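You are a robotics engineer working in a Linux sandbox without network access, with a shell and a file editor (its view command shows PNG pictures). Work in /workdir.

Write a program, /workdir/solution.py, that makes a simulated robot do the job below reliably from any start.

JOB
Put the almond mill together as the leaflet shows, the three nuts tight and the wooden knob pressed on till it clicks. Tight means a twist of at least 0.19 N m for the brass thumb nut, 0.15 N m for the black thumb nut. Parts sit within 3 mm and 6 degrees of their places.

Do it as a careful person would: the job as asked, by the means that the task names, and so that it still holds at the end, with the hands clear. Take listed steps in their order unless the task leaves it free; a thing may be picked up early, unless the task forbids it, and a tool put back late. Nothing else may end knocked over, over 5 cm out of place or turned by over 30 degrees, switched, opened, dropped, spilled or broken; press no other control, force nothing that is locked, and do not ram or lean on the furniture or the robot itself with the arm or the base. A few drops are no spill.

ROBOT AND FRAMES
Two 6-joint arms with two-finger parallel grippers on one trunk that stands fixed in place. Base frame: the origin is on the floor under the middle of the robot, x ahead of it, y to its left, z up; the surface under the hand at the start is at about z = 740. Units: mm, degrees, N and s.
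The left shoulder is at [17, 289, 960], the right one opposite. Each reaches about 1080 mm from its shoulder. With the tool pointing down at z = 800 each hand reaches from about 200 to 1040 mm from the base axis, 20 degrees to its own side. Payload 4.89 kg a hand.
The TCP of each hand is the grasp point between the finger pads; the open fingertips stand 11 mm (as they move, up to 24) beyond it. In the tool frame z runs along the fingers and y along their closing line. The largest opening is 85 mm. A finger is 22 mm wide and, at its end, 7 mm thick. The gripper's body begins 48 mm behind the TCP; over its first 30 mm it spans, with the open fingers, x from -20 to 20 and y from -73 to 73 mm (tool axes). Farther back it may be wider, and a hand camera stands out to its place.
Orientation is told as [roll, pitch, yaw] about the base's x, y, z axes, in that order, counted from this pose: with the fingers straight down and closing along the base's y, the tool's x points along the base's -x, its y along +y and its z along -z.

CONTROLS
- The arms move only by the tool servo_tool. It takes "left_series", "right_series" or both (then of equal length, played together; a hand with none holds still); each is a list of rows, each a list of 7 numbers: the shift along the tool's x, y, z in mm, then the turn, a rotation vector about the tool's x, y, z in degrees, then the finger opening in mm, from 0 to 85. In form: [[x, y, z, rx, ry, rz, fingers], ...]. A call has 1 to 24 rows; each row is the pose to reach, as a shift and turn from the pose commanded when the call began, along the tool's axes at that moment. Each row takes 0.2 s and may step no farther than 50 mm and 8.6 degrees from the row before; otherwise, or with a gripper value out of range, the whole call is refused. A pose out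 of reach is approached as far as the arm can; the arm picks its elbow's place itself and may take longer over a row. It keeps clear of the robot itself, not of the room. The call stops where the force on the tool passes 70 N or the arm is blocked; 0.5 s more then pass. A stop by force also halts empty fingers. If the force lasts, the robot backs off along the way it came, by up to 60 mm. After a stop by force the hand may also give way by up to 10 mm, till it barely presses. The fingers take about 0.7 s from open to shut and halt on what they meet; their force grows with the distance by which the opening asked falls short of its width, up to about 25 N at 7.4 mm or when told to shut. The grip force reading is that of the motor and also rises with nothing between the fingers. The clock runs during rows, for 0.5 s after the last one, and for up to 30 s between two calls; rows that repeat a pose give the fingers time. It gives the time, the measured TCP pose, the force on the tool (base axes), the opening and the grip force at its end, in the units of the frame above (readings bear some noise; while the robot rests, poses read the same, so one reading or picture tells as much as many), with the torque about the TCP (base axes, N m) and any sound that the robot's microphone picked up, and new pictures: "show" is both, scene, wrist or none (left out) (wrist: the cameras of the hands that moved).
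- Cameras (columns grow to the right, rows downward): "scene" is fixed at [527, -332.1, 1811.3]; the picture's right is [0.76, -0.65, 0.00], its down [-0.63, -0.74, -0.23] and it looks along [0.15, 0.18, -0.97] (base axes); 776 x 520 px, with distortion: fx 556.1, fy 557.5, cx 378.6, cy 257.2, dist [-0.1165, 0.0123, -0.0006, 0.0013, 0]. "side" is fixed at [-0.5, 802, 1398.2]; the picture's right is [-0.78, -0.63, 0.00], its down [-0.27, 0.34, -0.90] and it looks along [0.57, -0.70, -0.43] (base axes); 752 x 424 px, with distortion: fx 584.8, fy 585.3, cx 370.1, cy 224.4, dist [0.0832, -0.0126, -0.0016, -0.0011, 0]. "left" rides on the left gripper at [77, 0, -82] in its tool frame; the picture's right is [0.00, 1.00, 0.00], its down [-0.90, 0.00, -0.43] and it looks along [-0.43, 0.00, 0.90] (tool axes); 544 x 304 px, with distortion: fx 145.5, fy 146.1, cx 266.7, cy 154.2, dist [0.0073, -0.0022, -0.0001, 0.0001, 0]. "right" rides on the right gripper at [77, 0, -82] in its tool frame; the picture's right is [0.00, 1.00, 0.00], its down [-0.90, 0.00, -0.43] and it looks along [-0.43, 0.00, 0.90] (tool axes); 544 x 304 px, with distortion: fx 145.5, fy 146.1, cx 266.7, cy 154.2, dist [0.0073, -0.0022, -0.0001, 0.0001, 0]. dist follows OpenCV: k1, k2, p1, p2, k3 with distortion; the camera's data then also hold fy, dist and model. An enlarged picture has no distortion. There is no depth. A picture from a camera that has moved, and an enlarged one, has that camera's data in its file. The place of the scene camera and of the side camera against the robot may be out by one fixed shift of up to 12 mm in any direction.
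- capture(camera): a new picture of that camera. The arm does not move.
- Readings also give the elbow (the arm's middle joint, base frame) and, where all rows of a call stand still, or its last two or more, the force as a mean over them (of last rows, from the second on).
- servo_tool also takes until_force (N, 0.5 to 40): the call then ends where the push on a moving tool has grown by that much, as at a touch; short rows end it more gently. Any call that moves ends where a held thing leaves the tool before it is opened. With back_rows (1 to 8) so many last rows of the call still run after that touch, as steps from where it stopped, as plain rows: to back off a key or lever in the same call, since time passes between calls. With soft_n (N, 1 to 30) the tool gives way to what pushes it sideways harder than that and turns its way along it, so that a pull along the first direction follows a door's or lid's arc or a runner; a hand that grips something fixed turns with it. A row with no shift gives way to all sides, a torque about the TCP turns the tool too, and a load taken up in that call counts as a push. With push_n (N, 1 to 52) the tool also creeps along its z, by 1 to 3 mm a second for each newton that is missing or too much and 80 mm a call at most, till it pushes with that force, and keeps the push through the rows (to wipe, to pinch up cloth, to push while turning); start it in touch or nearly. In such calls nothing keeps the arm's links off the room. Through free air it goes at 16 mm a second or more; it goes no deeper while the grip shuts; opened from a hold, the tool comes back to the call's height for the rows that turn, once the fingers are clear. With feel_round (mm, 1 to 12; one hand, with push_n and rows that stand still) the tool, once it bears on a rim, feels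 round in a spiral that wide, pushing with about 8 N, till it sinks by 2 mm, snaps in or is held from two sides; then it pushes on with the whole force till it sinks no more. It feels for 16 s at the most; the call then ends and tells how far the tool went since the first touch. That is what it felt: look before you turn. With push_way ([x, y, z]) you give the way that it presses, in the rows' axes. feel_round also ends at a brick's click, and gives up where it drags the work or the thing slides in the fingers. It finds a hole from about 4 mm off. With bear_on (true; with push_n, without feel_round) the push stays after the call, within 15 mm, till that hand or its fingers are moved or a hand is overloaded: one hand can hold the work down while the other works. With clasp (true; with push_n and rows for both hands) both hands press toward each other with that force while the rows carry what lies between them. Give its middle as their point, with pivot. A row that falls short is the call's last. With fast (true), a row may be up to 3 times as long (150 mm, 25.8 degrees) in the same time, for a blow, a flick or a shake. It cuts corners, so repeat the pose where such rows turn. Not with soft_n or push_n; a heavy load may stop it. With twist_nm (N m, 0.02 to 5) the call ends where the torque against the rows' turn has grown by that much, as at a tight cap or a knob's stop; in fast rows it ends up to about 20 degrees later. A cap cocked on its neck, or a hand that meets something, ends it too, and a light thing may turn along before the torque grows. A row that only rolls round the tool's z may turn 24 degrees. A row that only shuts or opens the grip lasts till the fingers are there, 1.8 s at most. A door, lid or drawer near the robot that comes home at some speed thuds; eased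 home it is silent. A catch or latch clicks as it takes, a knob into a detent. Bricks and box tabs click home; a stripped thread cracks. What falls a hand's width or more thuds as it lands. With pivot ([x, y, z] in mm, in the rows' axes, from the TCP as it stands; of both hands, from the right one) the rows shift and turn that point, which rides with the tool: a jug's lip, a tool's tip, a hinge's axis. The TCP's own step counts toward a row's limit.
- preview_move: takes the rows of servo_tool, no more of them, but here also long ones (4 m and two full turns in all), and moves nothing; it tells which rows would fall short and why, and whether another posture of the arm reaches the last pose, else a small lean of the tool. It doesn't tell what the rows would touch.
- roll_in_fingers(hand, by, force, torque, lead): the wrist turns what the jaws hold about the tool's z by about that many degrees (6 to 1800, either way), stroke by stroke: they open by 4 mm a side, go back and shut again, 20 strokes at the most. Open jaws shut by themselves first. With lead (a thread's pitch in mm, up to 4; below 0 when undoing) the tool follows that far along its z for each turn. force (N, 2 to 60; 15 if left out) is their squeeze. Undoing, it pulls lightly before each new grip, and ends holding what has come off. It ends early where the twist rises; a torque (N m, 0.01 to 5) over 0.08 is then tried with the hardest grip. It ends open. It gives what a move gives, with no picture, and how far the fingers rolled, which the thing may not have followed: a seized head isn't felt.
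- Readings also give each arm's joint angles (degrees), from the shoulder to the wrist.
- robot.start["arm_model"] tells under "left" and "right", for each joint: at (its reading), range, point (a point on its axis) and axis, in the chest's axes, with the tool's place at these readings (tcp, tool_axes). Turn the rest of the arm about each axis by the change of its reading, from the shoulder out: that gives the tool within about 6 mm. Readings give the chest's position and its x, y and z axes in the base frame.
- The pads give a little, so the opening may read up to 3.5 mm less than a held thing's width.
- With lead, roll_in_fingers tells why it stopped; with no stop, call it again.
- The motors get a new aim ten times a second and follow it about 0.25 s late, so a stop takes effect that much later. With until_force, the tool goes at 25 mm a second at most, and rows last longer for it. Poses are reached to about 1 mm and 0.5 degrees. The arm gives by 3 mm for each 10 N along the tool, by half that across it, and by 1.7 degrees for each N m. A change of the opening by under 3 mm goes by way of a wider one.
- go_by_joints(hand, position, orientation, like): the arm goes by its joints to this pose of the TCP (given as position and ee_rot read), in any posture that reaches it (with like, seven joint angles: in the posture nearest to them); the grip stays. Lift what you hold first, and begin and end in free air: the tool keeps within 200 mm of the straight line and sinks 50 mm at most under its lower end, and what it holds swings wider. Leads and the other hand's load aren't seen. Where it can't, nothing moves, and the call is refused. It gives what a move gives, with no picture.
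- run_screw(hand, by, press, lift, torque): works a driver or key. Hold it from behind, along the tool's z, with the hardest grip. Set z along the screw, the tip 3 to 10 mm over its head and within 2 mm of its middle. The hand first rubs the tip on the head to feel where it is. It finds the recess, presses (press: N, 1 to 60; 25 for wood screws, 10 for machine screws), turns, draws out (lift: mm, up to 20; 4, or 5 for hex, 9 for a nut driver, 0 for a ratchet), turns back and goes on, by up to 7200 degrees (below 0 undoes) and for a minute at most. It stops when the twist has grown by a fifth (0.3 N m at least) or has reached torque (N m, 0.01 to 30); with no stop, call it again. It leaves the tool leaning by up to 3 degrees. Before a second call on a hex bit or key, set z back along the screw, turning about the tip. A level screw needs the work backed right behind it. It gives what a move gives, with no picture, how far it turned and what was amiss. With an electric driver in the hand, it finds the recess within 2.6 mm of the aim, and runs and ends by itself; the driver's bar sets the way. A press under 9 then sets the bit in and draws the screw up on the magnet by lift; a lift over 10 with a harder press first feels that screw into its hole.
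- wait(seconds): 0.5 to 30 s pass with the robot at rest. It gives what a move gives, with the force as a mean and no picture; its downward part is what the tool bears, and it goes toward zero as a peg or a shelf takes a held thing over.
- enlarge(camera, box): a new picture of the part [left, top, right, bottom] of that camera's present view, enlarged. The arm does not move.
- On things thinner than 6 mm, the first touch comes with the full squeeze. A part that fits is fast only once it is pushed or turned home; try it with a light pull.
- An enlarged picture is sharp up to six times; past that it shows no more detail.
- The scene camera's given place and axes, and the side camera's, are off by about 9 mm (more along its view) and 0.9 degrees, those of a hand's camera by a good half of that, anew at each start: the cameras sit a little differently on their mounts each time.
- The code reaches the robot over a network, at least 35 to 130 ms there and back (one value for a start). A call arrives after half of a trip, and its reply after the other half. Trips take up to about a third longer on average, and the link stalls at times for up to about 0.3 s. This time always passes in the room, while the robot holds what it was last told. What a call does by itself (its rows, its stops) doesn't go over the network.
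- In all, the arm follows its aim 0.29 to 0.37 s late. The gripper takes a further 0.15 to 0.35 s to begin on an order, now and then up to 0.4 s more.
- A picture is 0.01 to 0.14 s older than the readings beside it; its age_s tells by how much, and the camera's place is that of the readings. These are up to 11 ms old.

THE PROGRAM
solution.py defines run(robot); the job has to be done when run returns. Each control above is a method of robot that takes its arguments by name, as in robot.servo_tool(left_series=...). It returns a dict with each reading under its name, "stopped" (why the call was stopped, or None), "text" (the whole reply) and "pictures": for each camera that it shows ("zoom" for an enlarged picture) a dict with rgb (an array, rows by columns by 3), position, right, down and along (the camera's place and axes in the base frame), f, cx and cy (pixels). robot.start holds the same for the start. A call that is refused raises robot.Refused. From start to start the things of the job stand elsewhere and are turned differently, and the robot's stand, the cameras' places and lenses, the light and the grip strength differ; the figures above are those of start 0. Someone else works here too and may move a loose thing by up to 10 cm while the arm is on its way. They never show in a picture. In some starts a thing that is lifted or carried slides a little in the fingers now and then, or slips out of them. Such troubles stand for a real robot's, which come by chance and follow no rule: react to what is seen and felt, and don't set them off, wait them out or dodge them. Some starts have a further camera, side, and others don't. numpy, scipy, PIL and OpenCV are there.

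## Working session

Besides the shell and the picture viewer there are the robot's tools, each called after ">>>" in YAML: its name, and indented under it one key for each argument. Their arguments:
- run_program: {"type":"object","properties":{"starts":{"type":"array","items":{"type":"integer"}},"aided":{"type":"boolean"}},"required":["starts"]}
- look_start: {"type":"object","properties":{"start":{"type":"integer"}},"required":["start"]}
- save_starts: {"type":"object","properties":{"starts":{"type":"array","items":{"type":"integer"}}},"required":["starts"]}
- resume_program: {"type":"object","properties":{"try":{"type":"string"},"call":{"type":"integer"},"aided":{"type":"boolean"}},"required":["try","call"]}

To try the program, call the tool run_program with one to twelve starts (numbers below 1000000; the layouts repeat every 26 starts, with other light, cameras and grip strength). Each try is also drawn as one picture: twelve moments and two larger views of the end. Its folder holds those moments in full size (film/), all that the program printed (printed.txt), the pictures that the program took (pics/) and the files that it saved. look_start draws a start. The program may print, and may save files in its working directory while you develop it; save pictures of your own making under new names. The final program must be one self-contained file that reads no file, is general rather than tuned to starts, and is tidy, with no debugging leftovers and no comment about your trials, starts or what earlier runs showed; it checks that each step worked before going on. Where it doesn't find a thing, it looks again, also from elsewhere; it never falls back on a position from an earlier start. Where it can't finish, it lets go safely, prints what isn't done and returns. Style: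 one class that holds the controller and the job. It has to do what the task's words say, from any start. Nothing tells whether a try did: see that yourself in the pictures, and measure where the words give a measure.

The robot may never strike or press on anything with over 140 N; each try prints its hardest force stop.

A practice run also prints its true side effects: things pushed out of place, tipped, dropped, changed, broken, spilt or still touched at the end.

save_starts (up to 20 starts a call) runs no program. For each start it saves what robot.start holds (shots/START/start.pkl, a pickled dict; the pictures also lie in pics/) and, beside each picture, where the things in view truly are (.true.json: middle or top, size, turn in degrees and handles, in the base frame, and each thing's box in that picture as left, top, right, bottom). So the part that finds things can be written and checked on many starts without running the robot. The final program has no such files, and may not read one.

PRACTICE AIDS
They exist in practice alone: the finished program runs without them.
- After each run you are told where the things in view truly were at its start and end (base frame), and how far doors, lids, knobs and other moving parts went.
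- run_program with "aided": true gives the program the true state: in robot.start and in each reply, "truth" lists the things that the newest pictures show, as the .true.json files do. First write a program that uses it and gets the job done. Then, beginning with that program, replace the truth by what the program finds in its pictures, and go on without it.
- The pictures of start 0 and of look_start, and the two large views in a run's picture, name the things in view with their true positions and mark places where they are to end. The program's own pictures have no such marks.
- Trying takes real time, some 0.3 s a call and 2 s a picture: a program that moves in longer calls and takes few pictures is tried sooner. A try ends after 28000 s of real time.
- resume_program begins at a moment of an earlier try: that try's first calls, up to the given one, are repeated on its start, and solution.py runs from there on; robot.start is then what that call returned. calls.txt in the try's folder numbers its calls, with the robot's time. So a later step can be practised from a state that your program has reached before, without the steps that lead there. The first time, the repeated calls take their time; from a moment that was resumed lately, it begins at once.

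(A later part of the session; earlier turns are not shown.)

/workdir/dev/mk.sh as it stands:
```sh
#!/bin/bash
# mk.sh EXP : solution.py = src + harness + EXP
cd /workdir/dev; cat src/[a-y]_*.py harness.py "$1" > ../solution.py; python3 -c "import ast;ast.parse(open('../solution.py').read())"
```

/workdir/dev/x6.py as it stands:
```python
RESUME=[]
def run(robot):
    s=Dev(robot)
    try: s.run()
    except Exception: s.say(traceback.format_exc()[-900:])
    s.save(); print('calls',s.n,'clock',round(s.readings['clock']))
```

```bash
cd /workdir/dev; sed -n 346,681p src/g_job.py
```

```text
        self.park(self.other(hand))
        self.travel(hand, raised(drawer.pose @ grip, 45), 30)
        self.find_drawer(hand)
        self.close_on(hand, drawer, drawer.pose @ grip, 45 * UP, DRAWER_KNOB)
        self.tare(hand)
        home = self.body.pose @ DRAWER_SEAT
        self.press_home(hand, home, -home[:3, 0], 7.5)
        self.let_go(hand, 45)
        self.settle(drawer, DRAWER_SEAT)
        if self.find_drawer(hand) > 1.8:
            raise Trouble("the flour drawer is not shut")

    def fit_drawer(self):
        drawer = self.left_on_mill(DRAWER, DRAWER_SEAT, 45, np.array([0.0, -1.0, 0.0]))
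        if drawer:
            self.settle(drawer, inv(self.body.pose) @ drawer.pose)
        else:
            self.slide_drawer_in()
        self.shut_drawer()

    # ------------------------------------------------------------ the nuts

    def start_nut(self, hand, seat, entry, thread):
        """Slips the nut over its stud as far as the thread, and centres the open fingers round it."""
        nut, at = self.load[hand], self.body.pose @ seat
        self.line(hand, self.holding(hand, raised(at, entry + 6)))
        self.press_home(hand, raised(self.feel_past(hand, at, entry), thread))
        self.let_go(hand, 3)
        self.settle(nut, seat)
        self.aim(hand, self.nut_grip(nut, bearing(-self.tool(hand)[:3, 0]), thread))
        return nut

    def reach_round(self, hand, nut, height=0.0):
        """Brings the open fingers round a nut that is height mm up its stud."""
        grip = self.nut_grip(nut, self.posture(hand, [self.nut_grip(nut, 0)]).heading[0], height)
        self.travel(hand, raised(grip, 45), nut.kind.width + 10)
        if self.touch(hand, grip, 6):
            raise Trouble(f"the fingers do not get round the {nut.kind.name}")

    @staticmethod
    def nut_grip(nut, yaw, height=0.0):
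        return pointing(apply(nut.pose, [0, 0, height + nut.kind.floor + finger_tip(nut.kind.width)]), yaw)

    def tighten(self, hand, nut, torque):
        """Runs the nut down in long strokes of the wrist, then pulls it up to well over the torque."""
        width = nut.kind.width
        for _ in range(12):
            self.wind_back(hand)
            self.set_fingers(hand, width - 6)
            if abs(self.width(hand) - width) > 3:
                raise Trouble(f"the {nut.kind.name} is not between the fingers")
            feed = np.clip((self.tool(hand) - self.nut_grip(nut, 0))[2, 3], 0, PITCH * STROKE / 360)
            tight = self.roll(hand, STROKE, feed, twist_nm=0.08)["stopped"] and self.pull_up(hand, torque)
            self.set_fingers(hand, width + 8)
            if tight:
                return
        raise Trouble(f"the {nut.kind.name} does not get tight")

    def wind_back(self, hand):
        self.roll(hand, self.posture(hand, [self.tool(hand)]).roll[0] - STROKE / 2)

    def pull_up(self, hand, torque):
        """Twists a seated nut harder, and tells whether it has taken more than the torque."""
        reply = self.call("roll_in_fingers", hand=hand, by=200, torque=torque + 0.08, lead=PITCH)
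        self.opening[hand] = self.width(hand)
        if "torque asked" in (reply["stopped"] or ""):
            return True
        # A weak grip slips on the knurl short of that margin: a slow stroke shows what the nut does bear.
        self.wind_back(hand)
        self.set_fingers(hand, 0)
        return bool(self.roll(hand, 70, step=3, twist_nm=torque + 0.025)["stopped"])

    def nut_on_stud(self, kind, seat):
        """A nut that is on its stud already, with how far up; else None and 0."""
        nut = self.left_on_mill(kind, seat, 10)
        height = nut and (inv(self.body.pose @ seat) @ nut.pose)[2, 3]
        if not nut or height > 8.5:
            return None, 0.0
        self.settle(nut, seat)
        return nut, max(height, 0.0)

    def fit_brass_nut(self, post):
        seat = shift(post, 0, 152)
        nut, height = self.nut_on_stud(BRASS_NUT, seat)
        if nut:
            turning = self.lowering_cost(nut, 40)
            hand = cheapest(SIDES, lambda h: turning(h, self.nut_grip(nut, 0), shift()) - SIDES[h] * nut.pose[1, 3] / 1000,
                            "no hand reaches the brass thumb nut")
            self.park(self.other(hand))
            self.reach_round(hand, nut, height)
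        else:
            hand, seat = self.bring(BRASS_NUT, seat, 36, upright=True)
            nut = self.start_nut(hand, seat, 11, 6)
        self.tighten(hand, nut, BRASS_TORQUE)
        self.line(hand, raised(self.tool(hand), 45))
        self.find_mill(hand)
        self.check_seated(hand, nut)

    # ------------------------------------------------------------ crank, black nut and knob

    def plan_steadying(self, at, hands=SIDES):
        """The best way to hold the far end of the crank at this pose while the other hand turns the black nut."""
        def cost(choice):
            hand, grip = choice
            turner, hub = self.other(hand), apply(at, [0, 0, 38])
            stroke = [at @ grip @ shift(z=-d) for d in (0, 25, 50)]
            own = crowding(self.gaps(hand, stroke, 36, ignore=[t for t in self.things if t.kind is CRANK]))
            if own == np.inf:
                return own
            heading = self.posture(turner, [pointing(hub, 0)]).heading[0]
            sweep = [pointing(hub + h * UP, heading + a) for a in span(160, 20) for h in (0, 30)]
            mill = [t for t in self.things if t.seat is not None]
            return own + crowding(self.gaps(turner, sweep, 38, ignore=mill, beside=stroke[0])) + 3 * (1 + grip[2, 2])

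        grips = [pointing((74, 0, 3.7), around, sign * tilt) @ shift(z=12 - finger_tip(CRANK.width))
                 for tilt in (55, 65, 75) for around, sign in ((0, -1), (180, 1))]
        return min((Rec(cost=cost(c), hand=c[0], grip=c[1]) for c in product(hands, grips)), key=lambda p: p.cost)

    def fit_crank(self):
        square_end = self.built(SPINDLE).seat @ shift(z=123.5)
        seats = sorted((square_end @ spin(a) for a in range(0, 360, 90)),
                       key=lambda s: abs(wrap(bearing(s[:3, 0]) - CRANK_BEARING)))
        self.placing = [(CRANK.form, seat) for seat in seats]
        if among(CRANK, self.missing()):
            hand, crank = self.look_over(apply(self.body.pose @ square_end, [0, 0, 40])), make_thing(CRANK, shift())
            self.settle(crank, seats[0])
            self.things.append(crank)
            try:
                self.find_crank(hand, 190)
                return
            except Trouble:
                self.things.pop()
        seat = next((s for s in seats if self.plan_steadying(self.body.pose @ s).cost < np.inf), None)
        if seat is None:
            raise Trouble("no hand could steady the crank")
        hand, _ = self.lower_onto(CRANK, seat, 20, [19, 6.8], turns=(10, -10, 20, -20, 30, -30))
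        self.find_crank(hand, 20)

    def set_crank(self, angle):
        self.settle(self.built(CRANK), pose((0, 0, self.built(CRANK).seat[2, 3]), angle))
        for knob in (t for t in self.mill() if t.kind is KNOB):
            self.settle(knob, self.built(CRANK).seat @ KNOB_ON_CRANK)

    def find_crank(self, hand, turn):
        """Looks at how the crank is turned, and returns its pose as it droops and leans with the spindle."""
        def drooping(x):
            return crank.pose @ spin(x[0]) @ pose((14, 0, 0), pitch=x[1]) @ shift(-14)

        crank = self.built(CRANK)
        view = self.look(hand, np.vstack([apply(drooping((a, 0)), CRANK.form.skin) for a in span(turn, 30)]), 12)
        shifts = level_shifts(2.4, 0.8)
        droops = [0, 1.5] if any(t.kind is BLACK_NUT for t in self.mill()) else np.arange(0, 15, 2)
        at, _ = max((search(view, self.edges(view, crank, drooping((around, np.mean(droops)))),
                            [drooping(x) for x in lattice(around + span(10, 1), droops)], shifts, 0.8)
                     for around in span(turn - 10, 20)), key=lambda pair: pair[1])
        fit = match(view, self.edges(view, crank, at), [at @ pose(pitch=a, yaw=b) for a, b in lattice(span(2, 1), span(1, 1))],
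                    lattice(span(1.8, 0.6), span(1.8, 0.6), span(0.6, 0.6)), 0.6, in_space, [1, 1, 0.5, 1, 2, 2])
        self.say("  crank", untwist(inv(crank.pose) @ fit.pose), round(fit.support, 2), fit.count, self.true_off(crank, fit.pose))  # DEV
        if fit.support < 0.45:
            self.stage = crank.stage
            raise Trouble("the crank is not on the spindle")
        self.set_crank(bearing((inv(self.body.pose) @ fit.pose)[:3, 0]))
        return fit.pose

    def steady_crank(self, helper, grip, drooping):
        """Takes hold of the crank's far end and lifts it level."""
        crank, tool = self.built(CRANK), drooping @ grip
        self.travel(helper, tool @ shift(z=-50), 36)
        crank.pose = drooping
        self.close_on(helper, crank, tool, -50 * tool[:3, 2], CRANK.width)
        self.line(helper, self.holding(helper, self.body.pose @ crank.seat), 3)

    def fit_black_nut(self):
        """One hand holds the crank level, so that the spindle cannot turn, while the other screws the nut on."""
        seat = shift(z=180.4)
        nut, height = self.nut_on_stud(BLACK_NUT, seat)
        steady = self.plan_steadying(self.built(CRANK).pose)
        if steady.cost == np.inf:
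            raise Trouble("no hand could steady the crank")
        hand, helper = self.other(steady.hand), steady.hand
        if nut:
            self.park(helper)
            self.travel(hand, self.nut_grip(nut, 0, 70), 40)
            self.steady_crank(helper, steady.grip, self.find_crank(hand, 20))
            self.reach_round(hand, nut, height)
        else:
            nut = self.loose(BLACK_NUT)
            goals = [self.body.pose @ seat @ spin(a) for a in range(0, 360, 15)]
            seat = inv(self.body.pose) @ self.fetch(nut, goals, self.lowering_cost(nut, 37, upright=True), [hand]).goal
            self.hold_over(hand, seat, 70)
            self.steady_crank(helper, steady.grip, self.find_crank(hand, 20))
            self.hold_over(hand, seat, 37)
            self.start_nut(hand, seat, 12.2, 7.3)
        self.tighten(hand, nut, BLACK_TORQUE)
        self.line(hand, raised(self.tool(hand), 45))
        self.let_go(helper, 0)
        self.line(helper, self.tool(helper) @ shift(z=-50))
        self.park(helper)
        self.find_mill(hand)
        self.check_seated(hand, nut)

    def turn_crank(self):
        """Turns the crank, by the black nut, to where the leaflet shows it."""
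        nut = self.built(BLACK_NUT)
        hand = self.look_over(nut.pose[:3, 3])
        for _ in range(4):
            self.find_crank(hand, 30)
            turn = wrap(CRANK_BEARING - bearing(self.built(CRANK).seat[:3, 0]))
            if abs(turn) < 3:
                return
            turn = np.clip(turn, -140, 140)
            self.reach_round(hand, nut)
            self.set_fingers(hand, nut.kind.width - 6)
            stuck = self.roll(hand, -turn, twist_nm=0.1)["stopped"]
            self.set_fingers(hand, nut.kind.width + 10)
            self.line(hand, raised(self.tool(hand), 70))
            if stuck:
                break
            self.set_crank(bearing(self.built(CRANK).seat[:3, 0]) + turn)
        raise Trouble("the crank does not turn to its place")

    def fit_knob(self):
        seat = self.built(CRANK).seat @ KNOB_ON_CRANK
        knob, self.heard = self.left_on_mill(KNOB, seat, 17), ""
        if knob is None:
            hand, seat = self.bring(KNOB, seat, 42)
            knob, at = self.load[hand], self.body.pose @ seat
            at[:3, 3] = (self.find_crank(hand, 20) @ KNOB_ON_CRANK)[:3, 3]
            self.line(hand, self.holding(hand, raised(at, 23)))
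            at = self.feel_past(hand, at, 16.6)
            self.advance(hand, at, 6)
            for _ in range(7):
                if self.heard or self.probe(hand, -2 * UP) > 13:
                    break
            self.let_go(hand, 60)
        self.settle(knob, self.built(CRANK).seat @ KNOB_ON_CRANK)
        if not self.heard:
            self.thumb_home(knob)
        hand = self.look_over(apply(knob.pose, KNOB.form.middle))
        self.find_crank(hand, 20)
        self.check_seated(hand, knob)

    def thumb_home(self, knob):
        """Presses on the knob's top with the shut fingers."""
        hand = self.look_over(apply(knob.pose, KNOB.form.middle))
        top = apply(knob.pose, [0, 0, KNOB.form.hi[2] + finger_tip(0)])
        tool = pointing(top, self.posture(hand, [pointing(top, 0)]).heading[0])
        self.travel(hand, raised(tool, 30), 0)
        self.touch(hand, raised(tool, -12), 22, 2)
        self.line(hand, raised(tool, 30))

    # ------------------------------------------------------------ the whole job

    def steps(self):
        """The leaflet's steps in their order."""
        def cone():
            self.stack(CONE, self.built(SPINDLE).seat @ shift(z=19.2), 124, [104, 18],
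                       turns=[sign * angle for angle in range(5, 45, 5) for sign in (1, -1)])

        return [
            ("finding the parts", lambda: None),
            ("the drawer", self.fit_drawer),
            ("the lower bush", lambda: self.stack(BUSH, shift(z=47.5), 8, [7.3])),
            ("the spindle", lambda: self.stack(SPINDLE, pose((0, 0, 49.5), CRANK_BEARING), 15, [14])),
            ("the cone", cone),
            ("the ring", lambda: self.stack(RING, shift(z=55.5), 137, [5])),
            ("the hopper", lambda: self.stack(HOPPER, shift(z=77.5), 115, [7.5])),
            ("the bridge", lambda: self.stack(BRIDGE, shift(z=144), 49, [18])),
            ("the first brass nut", lambda: self.fit_brass_nut(POST)),
            ("the second brass nut", lambda: self.fit_brass_nut(-POST)),
            ("the upper bush", lambda: self.stack(BUSH, shift(z=144), 49, [28.3, 7.3])),
            ("the red collar", lambda: self.stack(COLLAR, shift(z=161), 32, [11.3])),
            ("the crank", self.fit_crank),
            ("the black nut", self.fit_black_nut),
            ("turning the crank", self.turn_crank),
            ("the knob", self.fit_knob),
            ("turning the crank back", self.turn_crank),
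        ]

    def back_out(self, hand):
        """Takes a hand out of the work the way it came. It lets go of what is part of the mill or sticks there."""
        thing = self.load[hand]
        if thing and thing.seat is not None:
            self.let_go(hand, 0)
        elif not thing and self.width(hand) > self.opening[hand] + 1:
            self.set_fingers(hand, min(self.width(hand) + 8, FULL_OPENING))
        while self.exits[hand]:
            goal = shift(*self.exits[hand].pop(0) - self.tool(hand)[:3, 3]) @ self.tool(hand)
            if length((goal - self.tool(hand))[:3, 3]) > 3 and self.touch(hand, goal, 10, 20) and self.load[hand]:
                self.let_go(hand, 60)
                self.exits[hand] = []

    def withdraw(self):
        """Backs both hands out of the work, sets down what they hold and parks them."""
        for hand in sorted(SIDES, key=lambda h: -self.tool(h)[2, 3]):
            self.back_out(hand)
        for hand in sorted(SIDES, key=lambda h: bool(self.load[h])):
            if self.load[hand]:
                self.put_back(hand)
            self.park(hand)

    def leave(self):
        """Ends with empty hands, clear of the work."""
        for _ in range(3):
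            try:
                return self.withdraw()
            except (Trouble, self.robot.Refused) as trouble:
                print(f"While leaving: {trouble}")
                for hand in SIDES:
                    if self.load[hand]:
                        self.touch(hand, raised(self.tool(hand), self.table_height() - self.tool(hand)[2, 3]), 3)
                        self.let_go(hand, 60)

    def run(self):
        steps = self.steps()
        troubles, unsure = [0] * len(steps), self.body is None
        while self.stage < len(steps) and max(troubles) < ATTEMPTS:
            stage = self.stage
            try:
                if unsure:
                    self.withdraw()
                    self.survey()
                unsure = False
                steps[stage][1]()
                self.say("done", steps[stage][0], self.n, round(self.readings["clock"]))  # DEV
                self.stage, self.placing = stage + 1, []
            except (Trouble, self.robot.Refused) as trouble:
                print(f"Trouble with {steps[stage][0]}: {trouble}")
                self.say("  at", self.n, self.where())  # DEV
                troubles[stage] += 1
                unsure = True
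            if self.stop_here():  # DEV
                return  # DEV
        self.leave()
        undone = [name for name, _ in steps[self.stage:]]
        print("Not done: " + ", ".join(undone) if undone else "The mill is put together.")
```

```bash
cd /workdir/dev; cat ld.py sr.py t3.py t5.py t6.py; cat x8.py; ls ../runs | tail -40
```

```text
"load a checkpoint offline: s=load(try,call)"
import os,sys
exec(open('/workdir/solution.py').read())
def load(t,c):
    s=Dev.__new__(Dev);s.__dict__.update(Up(open(f'/workdir/runs/{t}/ck/{c}.pkl','rb')).load());s.logf=sys.stdout;return s
def picture(t,c):
    calls=[int(l.split()[0]) for l in open(f'/workdir/runs/{t}/calls.txt') if 'enlarge' in l and l.split()[0].isdigit()]
    fs=sorted(glob.glob(f'/workdir/runs/{t}/pics/*_zoom.png'),key=lambda f:int(os.path.basename(f).split('_')[0]))
    f=fs[calls.index(c)-len(calls)];p=json.load(open(f[:-4]+'.json'));p['rgb']=cv2.imread(f)[...,::-1];return p
def replay(t,c):
    "state just after enlarge call c; its look() returns that picture"
    s=load(t,c-1);p=picture(t,c);s.n=c
    s.call=lambda *a,**k:dict(pictures={'zoom':p});s.hand=min(SIDES,key=lambda h:length((s.tool(h)@s.mount[h])[:3,3]-p['position']))
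    s.view=s.look(s.hand,np.zeros((1,3)),0);s.p=p;return s
def tpose(s,kind,near=None):
    c=[truth_pose(t) for t in load(s.t,s.n).readings['truth'] if t['name']==kind.name];return c
"sr.py TRY FIRSTCALL: replays a survey offline (FIRSTCALL = its first enlarge call); overlay -> a.png"
exec(open('/workdir/dev/ld.py').read())
def resurvey(t,c,show=True):
    s=load(t,c-1); pics=[picture(t,c+k) for k in range(9)]; truth=load(t,c+8).readings.get('truth') or []
    s.call=lambda *a,**k:dict(pictures={'zoom':pics.pop(0)}); s.park=lambda h:None; s.locate_mill=lambda at:print('body',None if at is None else at[:3,3]); s.say=print
    keep={}; cb=s.chart_bench
    def chart_bench(cam):
        keep['c']=cb(cam); keep['m']=keep['c'].marks.copy(); return keep['c']
    s.chart_bench=chart_bench; DBG.job=None
    t0=time.time(); s.survey(); ch=keep['c']; print('time',round(time.time()-t0,1))
    im=ch.rgb[...,::-1].astype(np.uint8).copy()
    im[ch.marks>0]=im[ch.marks>0]//2+np.array([127,0,127],np.uint8)
    for th in s.things:
        if th.sighted is None: continue
        mid=apply(th.pose,th.kind.form.middle); near=[x for x in truth if x['name']==th.kind.name]
        d=min([length(mid[:2]-x['centre'][:2]) for x in near],default=-1)
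        if d>14 or d<0 or th.pose[2,2]<.9: print('  ',th.kind.name,mid.round(),'off',round(d,1),'z.z',th.pose[2,2].round(2),[(x['centre'],x['tilt']) for x in near])
        cv2.polylines(im,[np.int32(outline(ch,apply(th.sighted,th.kind.form.skin)))],True,(0,255,0))
    for th in s.strangers: cv2.polylines(im,[np.int32(outline(ch,apply(th.sighted,th.kind.form.skin*[1,1,0])))],True,(0,0,255))
    if show: cv2.imwrite('/workdir/dev/a.png',im[200:1250,:1600])
    return s,ch
if __name__=='__main__': resurvey(sys.argv[1],int(sys.argv[2]))
"t3.py [sets]: recognition test on saved surveys. Charts cached in /tmp/charts"
exec(open('/workdir/dev/ld.py').read())
DROPS={'d35':('024_start35',209),'d36':('024_start36',217),'d39':('024_start39',211),'d27':('020_start27',147),'d1':('018_start1',None),'d3':('019_start3',None)}
FIRST={'f'+t.split('start')[1]:(t,3) for t in '020_start26 020_start27 020_start28 020_start30 020_start31 020_start32 020_start34 020_start42 024_start35 024_start36 024_start37 024_start39'.split()}
def case(n):
    os.makedirs('/tmp/charts',exist_ok=True); f=f'/tmp/charts/{n}.pkl'
    if not os.path.exists(f):
        if n[0] in 'df':
            t,c=(DROPS|FIRST)[n]
            if c is None: c=[int(l.split()[0]) for l in open(f'/workdir/runs/{t}/log.txt') if 'survey/chart_bench' in l][9]
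            s=load(t,c-1); pics=[picture(t,c+k) for k in range(9)]
            truth={}
            for k in range(9):
                for x in load(t,c+k).readings['truth']: truth[x['name'],tuple(x['centre'])]=x
            truth=list(truth.values()); readings=s.readings
            built=[(x.kind.name,x.seat) for x in s.mill() if x is not s.body]
        else:
            d=pickle.load(open(glob.glob(f'/workdir/runs/01[56]_start{n}/survey.pkl')[0],'rb')); pics,truth,readings,built=d['tiles'],d['truth'],d['readings'],[]
        pickle.dump((pics,truth,{k:v for k,v in readings.items() if k!='pictures'},built),open(f,'wb'))
    pics,truth,readings,built=pickle.load(open(f,'rb'))
    s=Dev.__new__(Dev); s.readings=readings; s.base={h:np.array([17.,289*SIDES[h],960]) for h in SIDES}
    chart=make_map([make_view(p) for p in pics],740.); mark_wood(chart); s.strike_arms(chart,6)
    strike_out(chart,LEAFLET.form,find_leaflet(chart),8)
    return s,chart,truth,[(KINDS[n],seat) for n,seat in built]
def test(n):
    s,ch,truth,built=case(n); wanted=list(KIT)
    for k,_ in built: wanted.pop([k is w for w in wanted].index(True))
    t0=time.time(); found=find_parts(ch,wanted,[(k.form,seat) for k,seat in built]); dt=time.time()-t0
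    im=ch.rgb[...,::-1].astype(np.uint8).copy(); im[ch.marks>0]=im[ch.marks>0]//2+np.array([127,0,127],np.uint8); out=[]
    for f in found:
        mid=apply(f.pose,f.kind.form.middle); near=[x for x in truth if x['name']==f.kind.name]
        wanted.pop([f.kind is w for w in wanted].index(True))
        cv2.polylines(im,[np.int32(outline(ch,apply(f.pose,f.kind.form.skin)))],True,(0,255,0))
        if not near: continue
        x=min(near,key=lambda x:length(mid[:2]-x['centre'][:2])); d=length(mid[:2]-x['centre'][:2]); tilt=np.degrees(np.arccos(f.pose[2,2].clip(-1,1)))
        dy=wrap(bearing(f.pose[:3,0])-bearing(truth_pose(x)[:3,0]),f.kind.turns or 1) if x['tilt']<5 and f.kind in (DRAWER,CRANK,BRIDGE) else 0
        if d>(40 if f.kind is BODY else 28) or abs(tilt-x['tilt'])>8 and not(f.kind in (COLLAR,BRIDGE) and x['tilt']==180) or abs(dy)>8: out.append(f"{f.kind.name}: off {d:.0f} tilt {tilt:.0f}/{x['tilt']} yaw {dy:.0f} w{f.worth:.2f}")
    s.strike_arms(ch,45); st=list(strangers(ch))
    for solid,at in st: cv2.polylines(im,[np.int32(outline(ch,apply(at,skin(solid,50)*[1,1,0])))],True,(0,0,255))
    cv2.imwrite(f'/tmp/charts/{n}.png',im[200:1250,:1600])
    print(n,f'{dt:.0f}s','least %.2f'%min(f.worth for f in found),'MISSING' if wanted else '',[k.name for k in wanted] or '',out or '',[(at[:2,3].round(),b.hi[:2].round()) for b,at in st if at[1,3]<310] or '',flush=True)
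if __name__=='__main__':
    DBG.job=None
    names=sum([list(DROPS) if a=='d' else list(FIRST) if a=='f' else [str(k) for k in range(20)] if a=='l' else [a] for a in sys.argv[1:]],[])
    from multiprocessing import Pool
    Pool(2).map(test,names,1)
"t5.py: any-way fit on the drop lab's close-ups"
exec(open('/workdir/dev/ld.py').read()); DBG.job=None
def cases():
    for t in ('024_start35','024_start36','024_start39'):
        for l in open(f'/workdir/runs/{t}/log.txt'):
            if l.startswith('closeup'):
                _,c,x=l.split(' ',2); yield t,int(c),eval(x)
def one(a):
    t,c,x=a; s=replay(t,c); k=KINDS[x['name']]; s.things=[s.body]
    th=make_thing(k,lying(k,k.rests[0],[x['centre'][0]+5,x['centre'][1]-4,740],0)); t0=time.time()
    fits=s.fit_any_way(s.view,th,12); dt=time.time()-t0
    key=getattr(s,'merit',lambda v,k,f:f.support)
    for f in fits: f.key=key(s.view,k,f)
    fits.sort(key=lambda f:-f.key); f=fits[0]; tilt=lambda f:round(np.degrees(np.arccos(f.pose[2,2].clip(-1,1))))
    d=length(apply(f.pose,k.form.middle)[:2]-x['centre'][:2]); good=abs(tilt(f)-x['tilt'])<5 or k in(COLLAR,BRIDGE)
    im=s.view.rgb[...,::-1].astype(np.uint8).copy()
    for q in edge_pixels(s.view,s.edges(s.view,th,f.pose),f.pose)[0]: cv2.circle(im,tuple(np.int32(q*16)),12,(0,0,255),-1,cv2.LINE_AA,4)
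    rest=[g for g in fits if length(g.pose[:3,2]-f.pose[:3,2])>.3]
    txt=f"{t[-2:]} {c} {x['name'][-9:]} true {x['tilt']} got {tilt(f)} d{d:.1f} s{f.support:.2f} k{f.key:.2f} next {[(tilt(g),round(g.support,2),round(g.key,2)) for g in rest[:2]]} {dt:.0f}s {'' if good else 'WRONG'}"
    cv2.putText(im,txt[:46],(2,14),0,.55,(255,255,0)); print(txt,flush=True); return im if 5<x['tilt']<175 or not good else None
if __name__=='__main__':
    from multiprocessing import Pool
    ims=[i for i in Pool(2).map(one,[c for c in cases() if not sys.argv[1:] or any(a in c[2]['name'] for a in sys.argv[1:])],1) if i is not None][:12]
    ims+=[ims[0]*0]*(-len(ims)%3); cv2.imwrite('a.png',np.vstack([np.hstack(ims[i:i+3]) for i in range(0,len(ims),3)]))
"t6.py name scales..: replays check_hold for one kind at several picture scales"
exec(open('/workdir/dev/ld.py').read()); DBG.job=None
def cases(name):
    for f in sorted(glob.glob('/workdir/runs/019*/log.txt')+glob.glob('/workdir/runs/02[0]*/log.txt')+glob.glob('/workdir/runs/02[4-9]*/log.txt')):
        c=None
        for l in open(f):
            if 'check_hold/look enlarge' in l: c=int(l.split()[0]); first='take/' in l
            if l.startswith('  hold '+name) and first and 'T[' in l: yield f.split('/')[-2],c
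def scaled(p,k):
    return dict(p,rgb=cv2.resize(np.ascontiguousarray(p['rgb']),None,fx=k,fy=k,interpolation=cv2.INTER_AREA),f=p['f']*k,cx=(p['cx']+.5)*k-.5,cy=(p['cy']+.5)*k-.5)
def one(a):
    t,c=a; out=[]
    for k in map(float,sys.argv[2:]):
        s=replay(t,c); h=s.hand; th=s.load[h]; p=scaled(s.p,k); s.call=lambda *a,**kw:dict(pictures={'zoom':p})
        truth=[x for x in load(t,c).readings['truth'] if x['name']==th.kind.name]; x=min(truth,key=lambda x:length(x['centre']-th.pose[:3,3]))
        logs=[]; s.log=lambda *a:logs.append(a); s.say=lambda *a:0; s.true_hold=lambda h:''; before=th.pose.copy()
        s.check_hold(h); err=lambda at:length(apply(at,th.kind.form.middle)-x['centre'])
        out.append((err(before),err(th.pose),abs(np.degrees(np.arccos(min(1,th.pose[2,2])))-x['tilt']),logs[0][3],logs[0][5]))
    return out
if __name__=='__main__':
    from multiprocessing import Pool
    cs=list(cases(sys.argv[1])); r=np.array(Pool(2).map(one,cs))
    for j,k in enumerate(sys.argv[2:]):
        v=r[:,j]; print(sys.argv[1],k,'n',len(v),'err before %.2f after %.2f max %.1f | tilt err %.1f max %.1f | support %.2f min %.2f wider %.2f'%(v[:,0].mean(),v[:,1].mean(),v[:,1].max(),v[:,2].mean(),v[:,2].max(),v[:,3].mean(),v[:,3].min(),v[:,4].mean()),[(cs[i][0][-7:],cs[i][1],v[i,0].round(1),v[i,1].round(1)) for i in np.nonzero(v[:,1]>2)[0]][:5])
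RESUME=[]
def run(robot):
    s=Dev(robot); rng=np.random.default_rng(int(abs(robot.start['left_position'][0]*10)))
    try:
        s.withdraw(); s.survey(); s.strangers=[t for t in s.strangers if t.pose[1,3]>300]
        for thing in [t for t in s.things if t.seat is None and t.kind is not BLOCK]:
            try:
                home=thing.pose; spots=s.free_spots(thing)
                mid=apply(home,thing.kind.form.middle)
                spot=spots[0] if thing.kind is SPINDLE or mid[0]>860 or mid[1]<-480 or s.from_edge(mid)<110 else np.r_[mid[:2],740]
                plan=None
                for _ in range(3):
                    plan=s.plan(thing,[raised(thing.pose,150)],lambda *a:0.)
                    if plan is None or s.take(thing,plan): break
                if plan is None or not s.load[plan.hand]: print('skip',thing.kind.name); continue
                h=plan.hand
                for _ in range(30):
                    a=rng.uniform(0,360); tilt=rng.uniform(10,55); height=rng.uniform(60,150)
                    at=shift(*spot+height*UP)@spin(a)@pose(pitch=tilt)@spin(-a)@shift(*-thing.pose[:3,3])@thing.pose
                    tool=s.holding(h,at)
                    if s.gaps(h,[tool],85,thing).min()>12: break
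                s.travel(h,tool)
                s.load[h]=thing.held=None; s.opening[h]=min(85,thing.gripped+25)
                d=unit(np.array([650,-100,0])-spot*[1,1,0])
                s.play(h,[shift(*d*k*7+3*k*UP)@s.tool(h) for k in range(1,6)])
                s.line(h,raised(s.tool(h),30)); s.call('wait',seconds=1.5); s.call('capture',camera='scene')
                c=[t for t in s.readings['truth'] if t['name']==thing.kind.name]
                t=min(c,key=lambda t:length(t['centre'][:2]-spot[:2])) if c else None
                print(thing.kind.name,round(tilt),round(height),t and (np.round(t['centre']-spot),t['tilt']))
                thing.pose=shift(*t['centre'][:2],740)@shift(*-thing.kind.form.middle*[1,1,0]) if t else shift(0,0,0)
                thing.margin=12
            except (Trouble,robot.Refused) as e:
                print('T',thing.kind.name,e)
                s.withdraw()
        s.withdraw(); print('survey from',s.n+1); s.chart_bench('scene'); s.save(); truth=s.readings['truth']
        s.call('capture',camera='scene'); truth=s.readings['truth']; pickle.dump(truth,open('truth.pkl','wb'))
        for t in truth:
            if t['name'] in KINDS and t['name'] not in ('leaflet','mill body','parts block') and t['centre'][2]>700:
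                try:
                    c=np.array(t['centre']); top=t['foot_top_z'][1]
                    def cost(ch): return crowding(s.gaps(ch[0],[ch[1]],45)-5)+length((ch[1]-s.tool(ch[0]))[:3,3])/300+abs(ch[2])/20
                    h,tool,_=cheapest([(h,pointing([c[0],c[1],top+58],y,tl),tl) for h in SIDES for y in range(0,360,45) for tl in (0,25)],cost,'no look')
                    s.park(s.other(h)); s.travel(h,tool,45); r=max(t['size'])/2
                    s.look(h,c+lattice([-r,r],[-r,r],[0]),14); s.log('closeup',s.n,t)
                except (Trouble,robot.Refused) as e: print('T',t['name'],e)
        s.withdraw()
    except Exception: s.say(traceback.format_exc()[-900:])
    s.save(); print('calls',s.n)
015_start7
015_start8
015_start9
016_start10
016_start11
016_start12
016_start13
016_start14
016_start15
016_start16
016_start17
016_start18
016_start19
017_start0
017_start1
017_start12
017_start4
018_start0
018_start1
018_start12
018_start4
019_start15
019_start16
019_start3
019_start7
020_start26
020_start27
020_start28
020_start30
020_start31
020_start32
020_start34
020_start42
021_start28
022_start28
023_start28
024_start35
024_start36
024_start37
024_start39
```

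```bash
cd /workdir/dev; export OMP_NUM_THREADS=1; ./mk.sh x6.py; time python3 t3.py d f 2>&1 | cut -c1-330
```

```text
d36 18s least 0.21   ['brass thumb nut: off 21 tilt 0/180 yaw 0 w0.61', 'brass thumb nut: off 29 tilt 0/0 yaw 0 w0.59', 'bronze bush: off 19 tilt 0/180 yaw 0 w0.50', 'grinding cone: off 435 tilt 90/112 yaw 0 w0.39', 'wooden knob: off 35 tilt 0/83 yaw 0 w0.33'] [(array([ 532., -302.]), array([ 9., 12.]))]
d35 24s least 0.23   ['red collar: off 28 tilt 0/180 yaw 0 w0.69', 'mill hopper: off 35 tilt 0/0 yaw 0 w0.56', 'mill bridge: off 38 tilt 0/180 yaw 0 w0.43', 'brass thumb nut: off 38 tilt 0/180 yaw 0 w0.58', 'grinding cone: off 28 tilt 0/0 yaw 0 w0.52', 'black thumb nut: off 815 tilt 0/90 yaw 0 w0.41', 'mill spindle: off 29 tilt 
d39 23s least 0.25   ['brass thumb nut: off 15 tilt 0/180 yaw 0 w0.67', 'bronze bush: off 16 tilt 0/180 yaw 0 w0.61', 'brass thumb nut: off 20 tilt 0/180 yaw 0 w0.57', 'black thumb nut: off 589 tilt 0/90 yaw 0 w0.42'] [(array([ 787., -206.]), array([16., 13.]))]
d27 21s least 0.33   ['grinding cone: off 347 tilt 90/112 yaw 0 w0.33'] 
d3 6s least 0.37    
d1 10s least 0.37    
f26 21s least 0.35    
f27 23s least 0.42    
f30 16s least 0.27    
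f28 23s least 0.43    
f31 22s least 0.31    
f32 32s least 0.36    [(array([586.,  76.]), array([ 4., 40.]))]
f34 27s least 0.47    
f42 30s least 0.32   ['mill bridge: off 31 tilt 0/0 yaw 0 w0.60', 'brass thumb nut: off 31 tilt 0/0 yaw 0 w0.66', 'brass thumb nut: off 34 tilt 0/0 yaw 0 w0.62', 'red collar: off 31 tilt 0/0 yaw 0 w0.60', 'flour drawer: off 47 tilt 0/0 yaw -180 w0.43', 'wooden knob: off 31 tilt 0/0 yaw 0 w0.48'] [(array([ 673., -112.]), array([1
f35 21s least 0.29   ['mill bridge: off 38 tilt 0/0 yaw 1 w0.66', 'mill hopper: off 34 tilt 0/0 yaw 0 w0.65', 'mill crank: off 28 tilt 0/0 yaw 1 w0.58', 'brass thumb nut: off 36 tilt 0/0 yaw 0 w0.65', 'brass thumb nut: off 38 tilt 0/0 yaw 0 w0.63', 'bronze bush: off 30 tilt 0/0 yaw 0 w0.61', 'wooden knob: off 31 tilt 0/0 yaw 0 w
f36 15s least 0.28   ['brass thumb nut: off 28 tilt 0/0 yaw 0 w0.60'] 
f37 14s least 0.26   ['bronze bush: off 28 tilt 0/0 yaw 0 w0.66', 'grinding cone: off 28 tilt 0/0 yaw 0 w0.62', 'grinding ring: off 28 tilt 0/0 yaw 0 w0.58'] 
f39 15s least 0.32    
real	3m35.310s
user	6m13.963s
sys	0m4.123s
```

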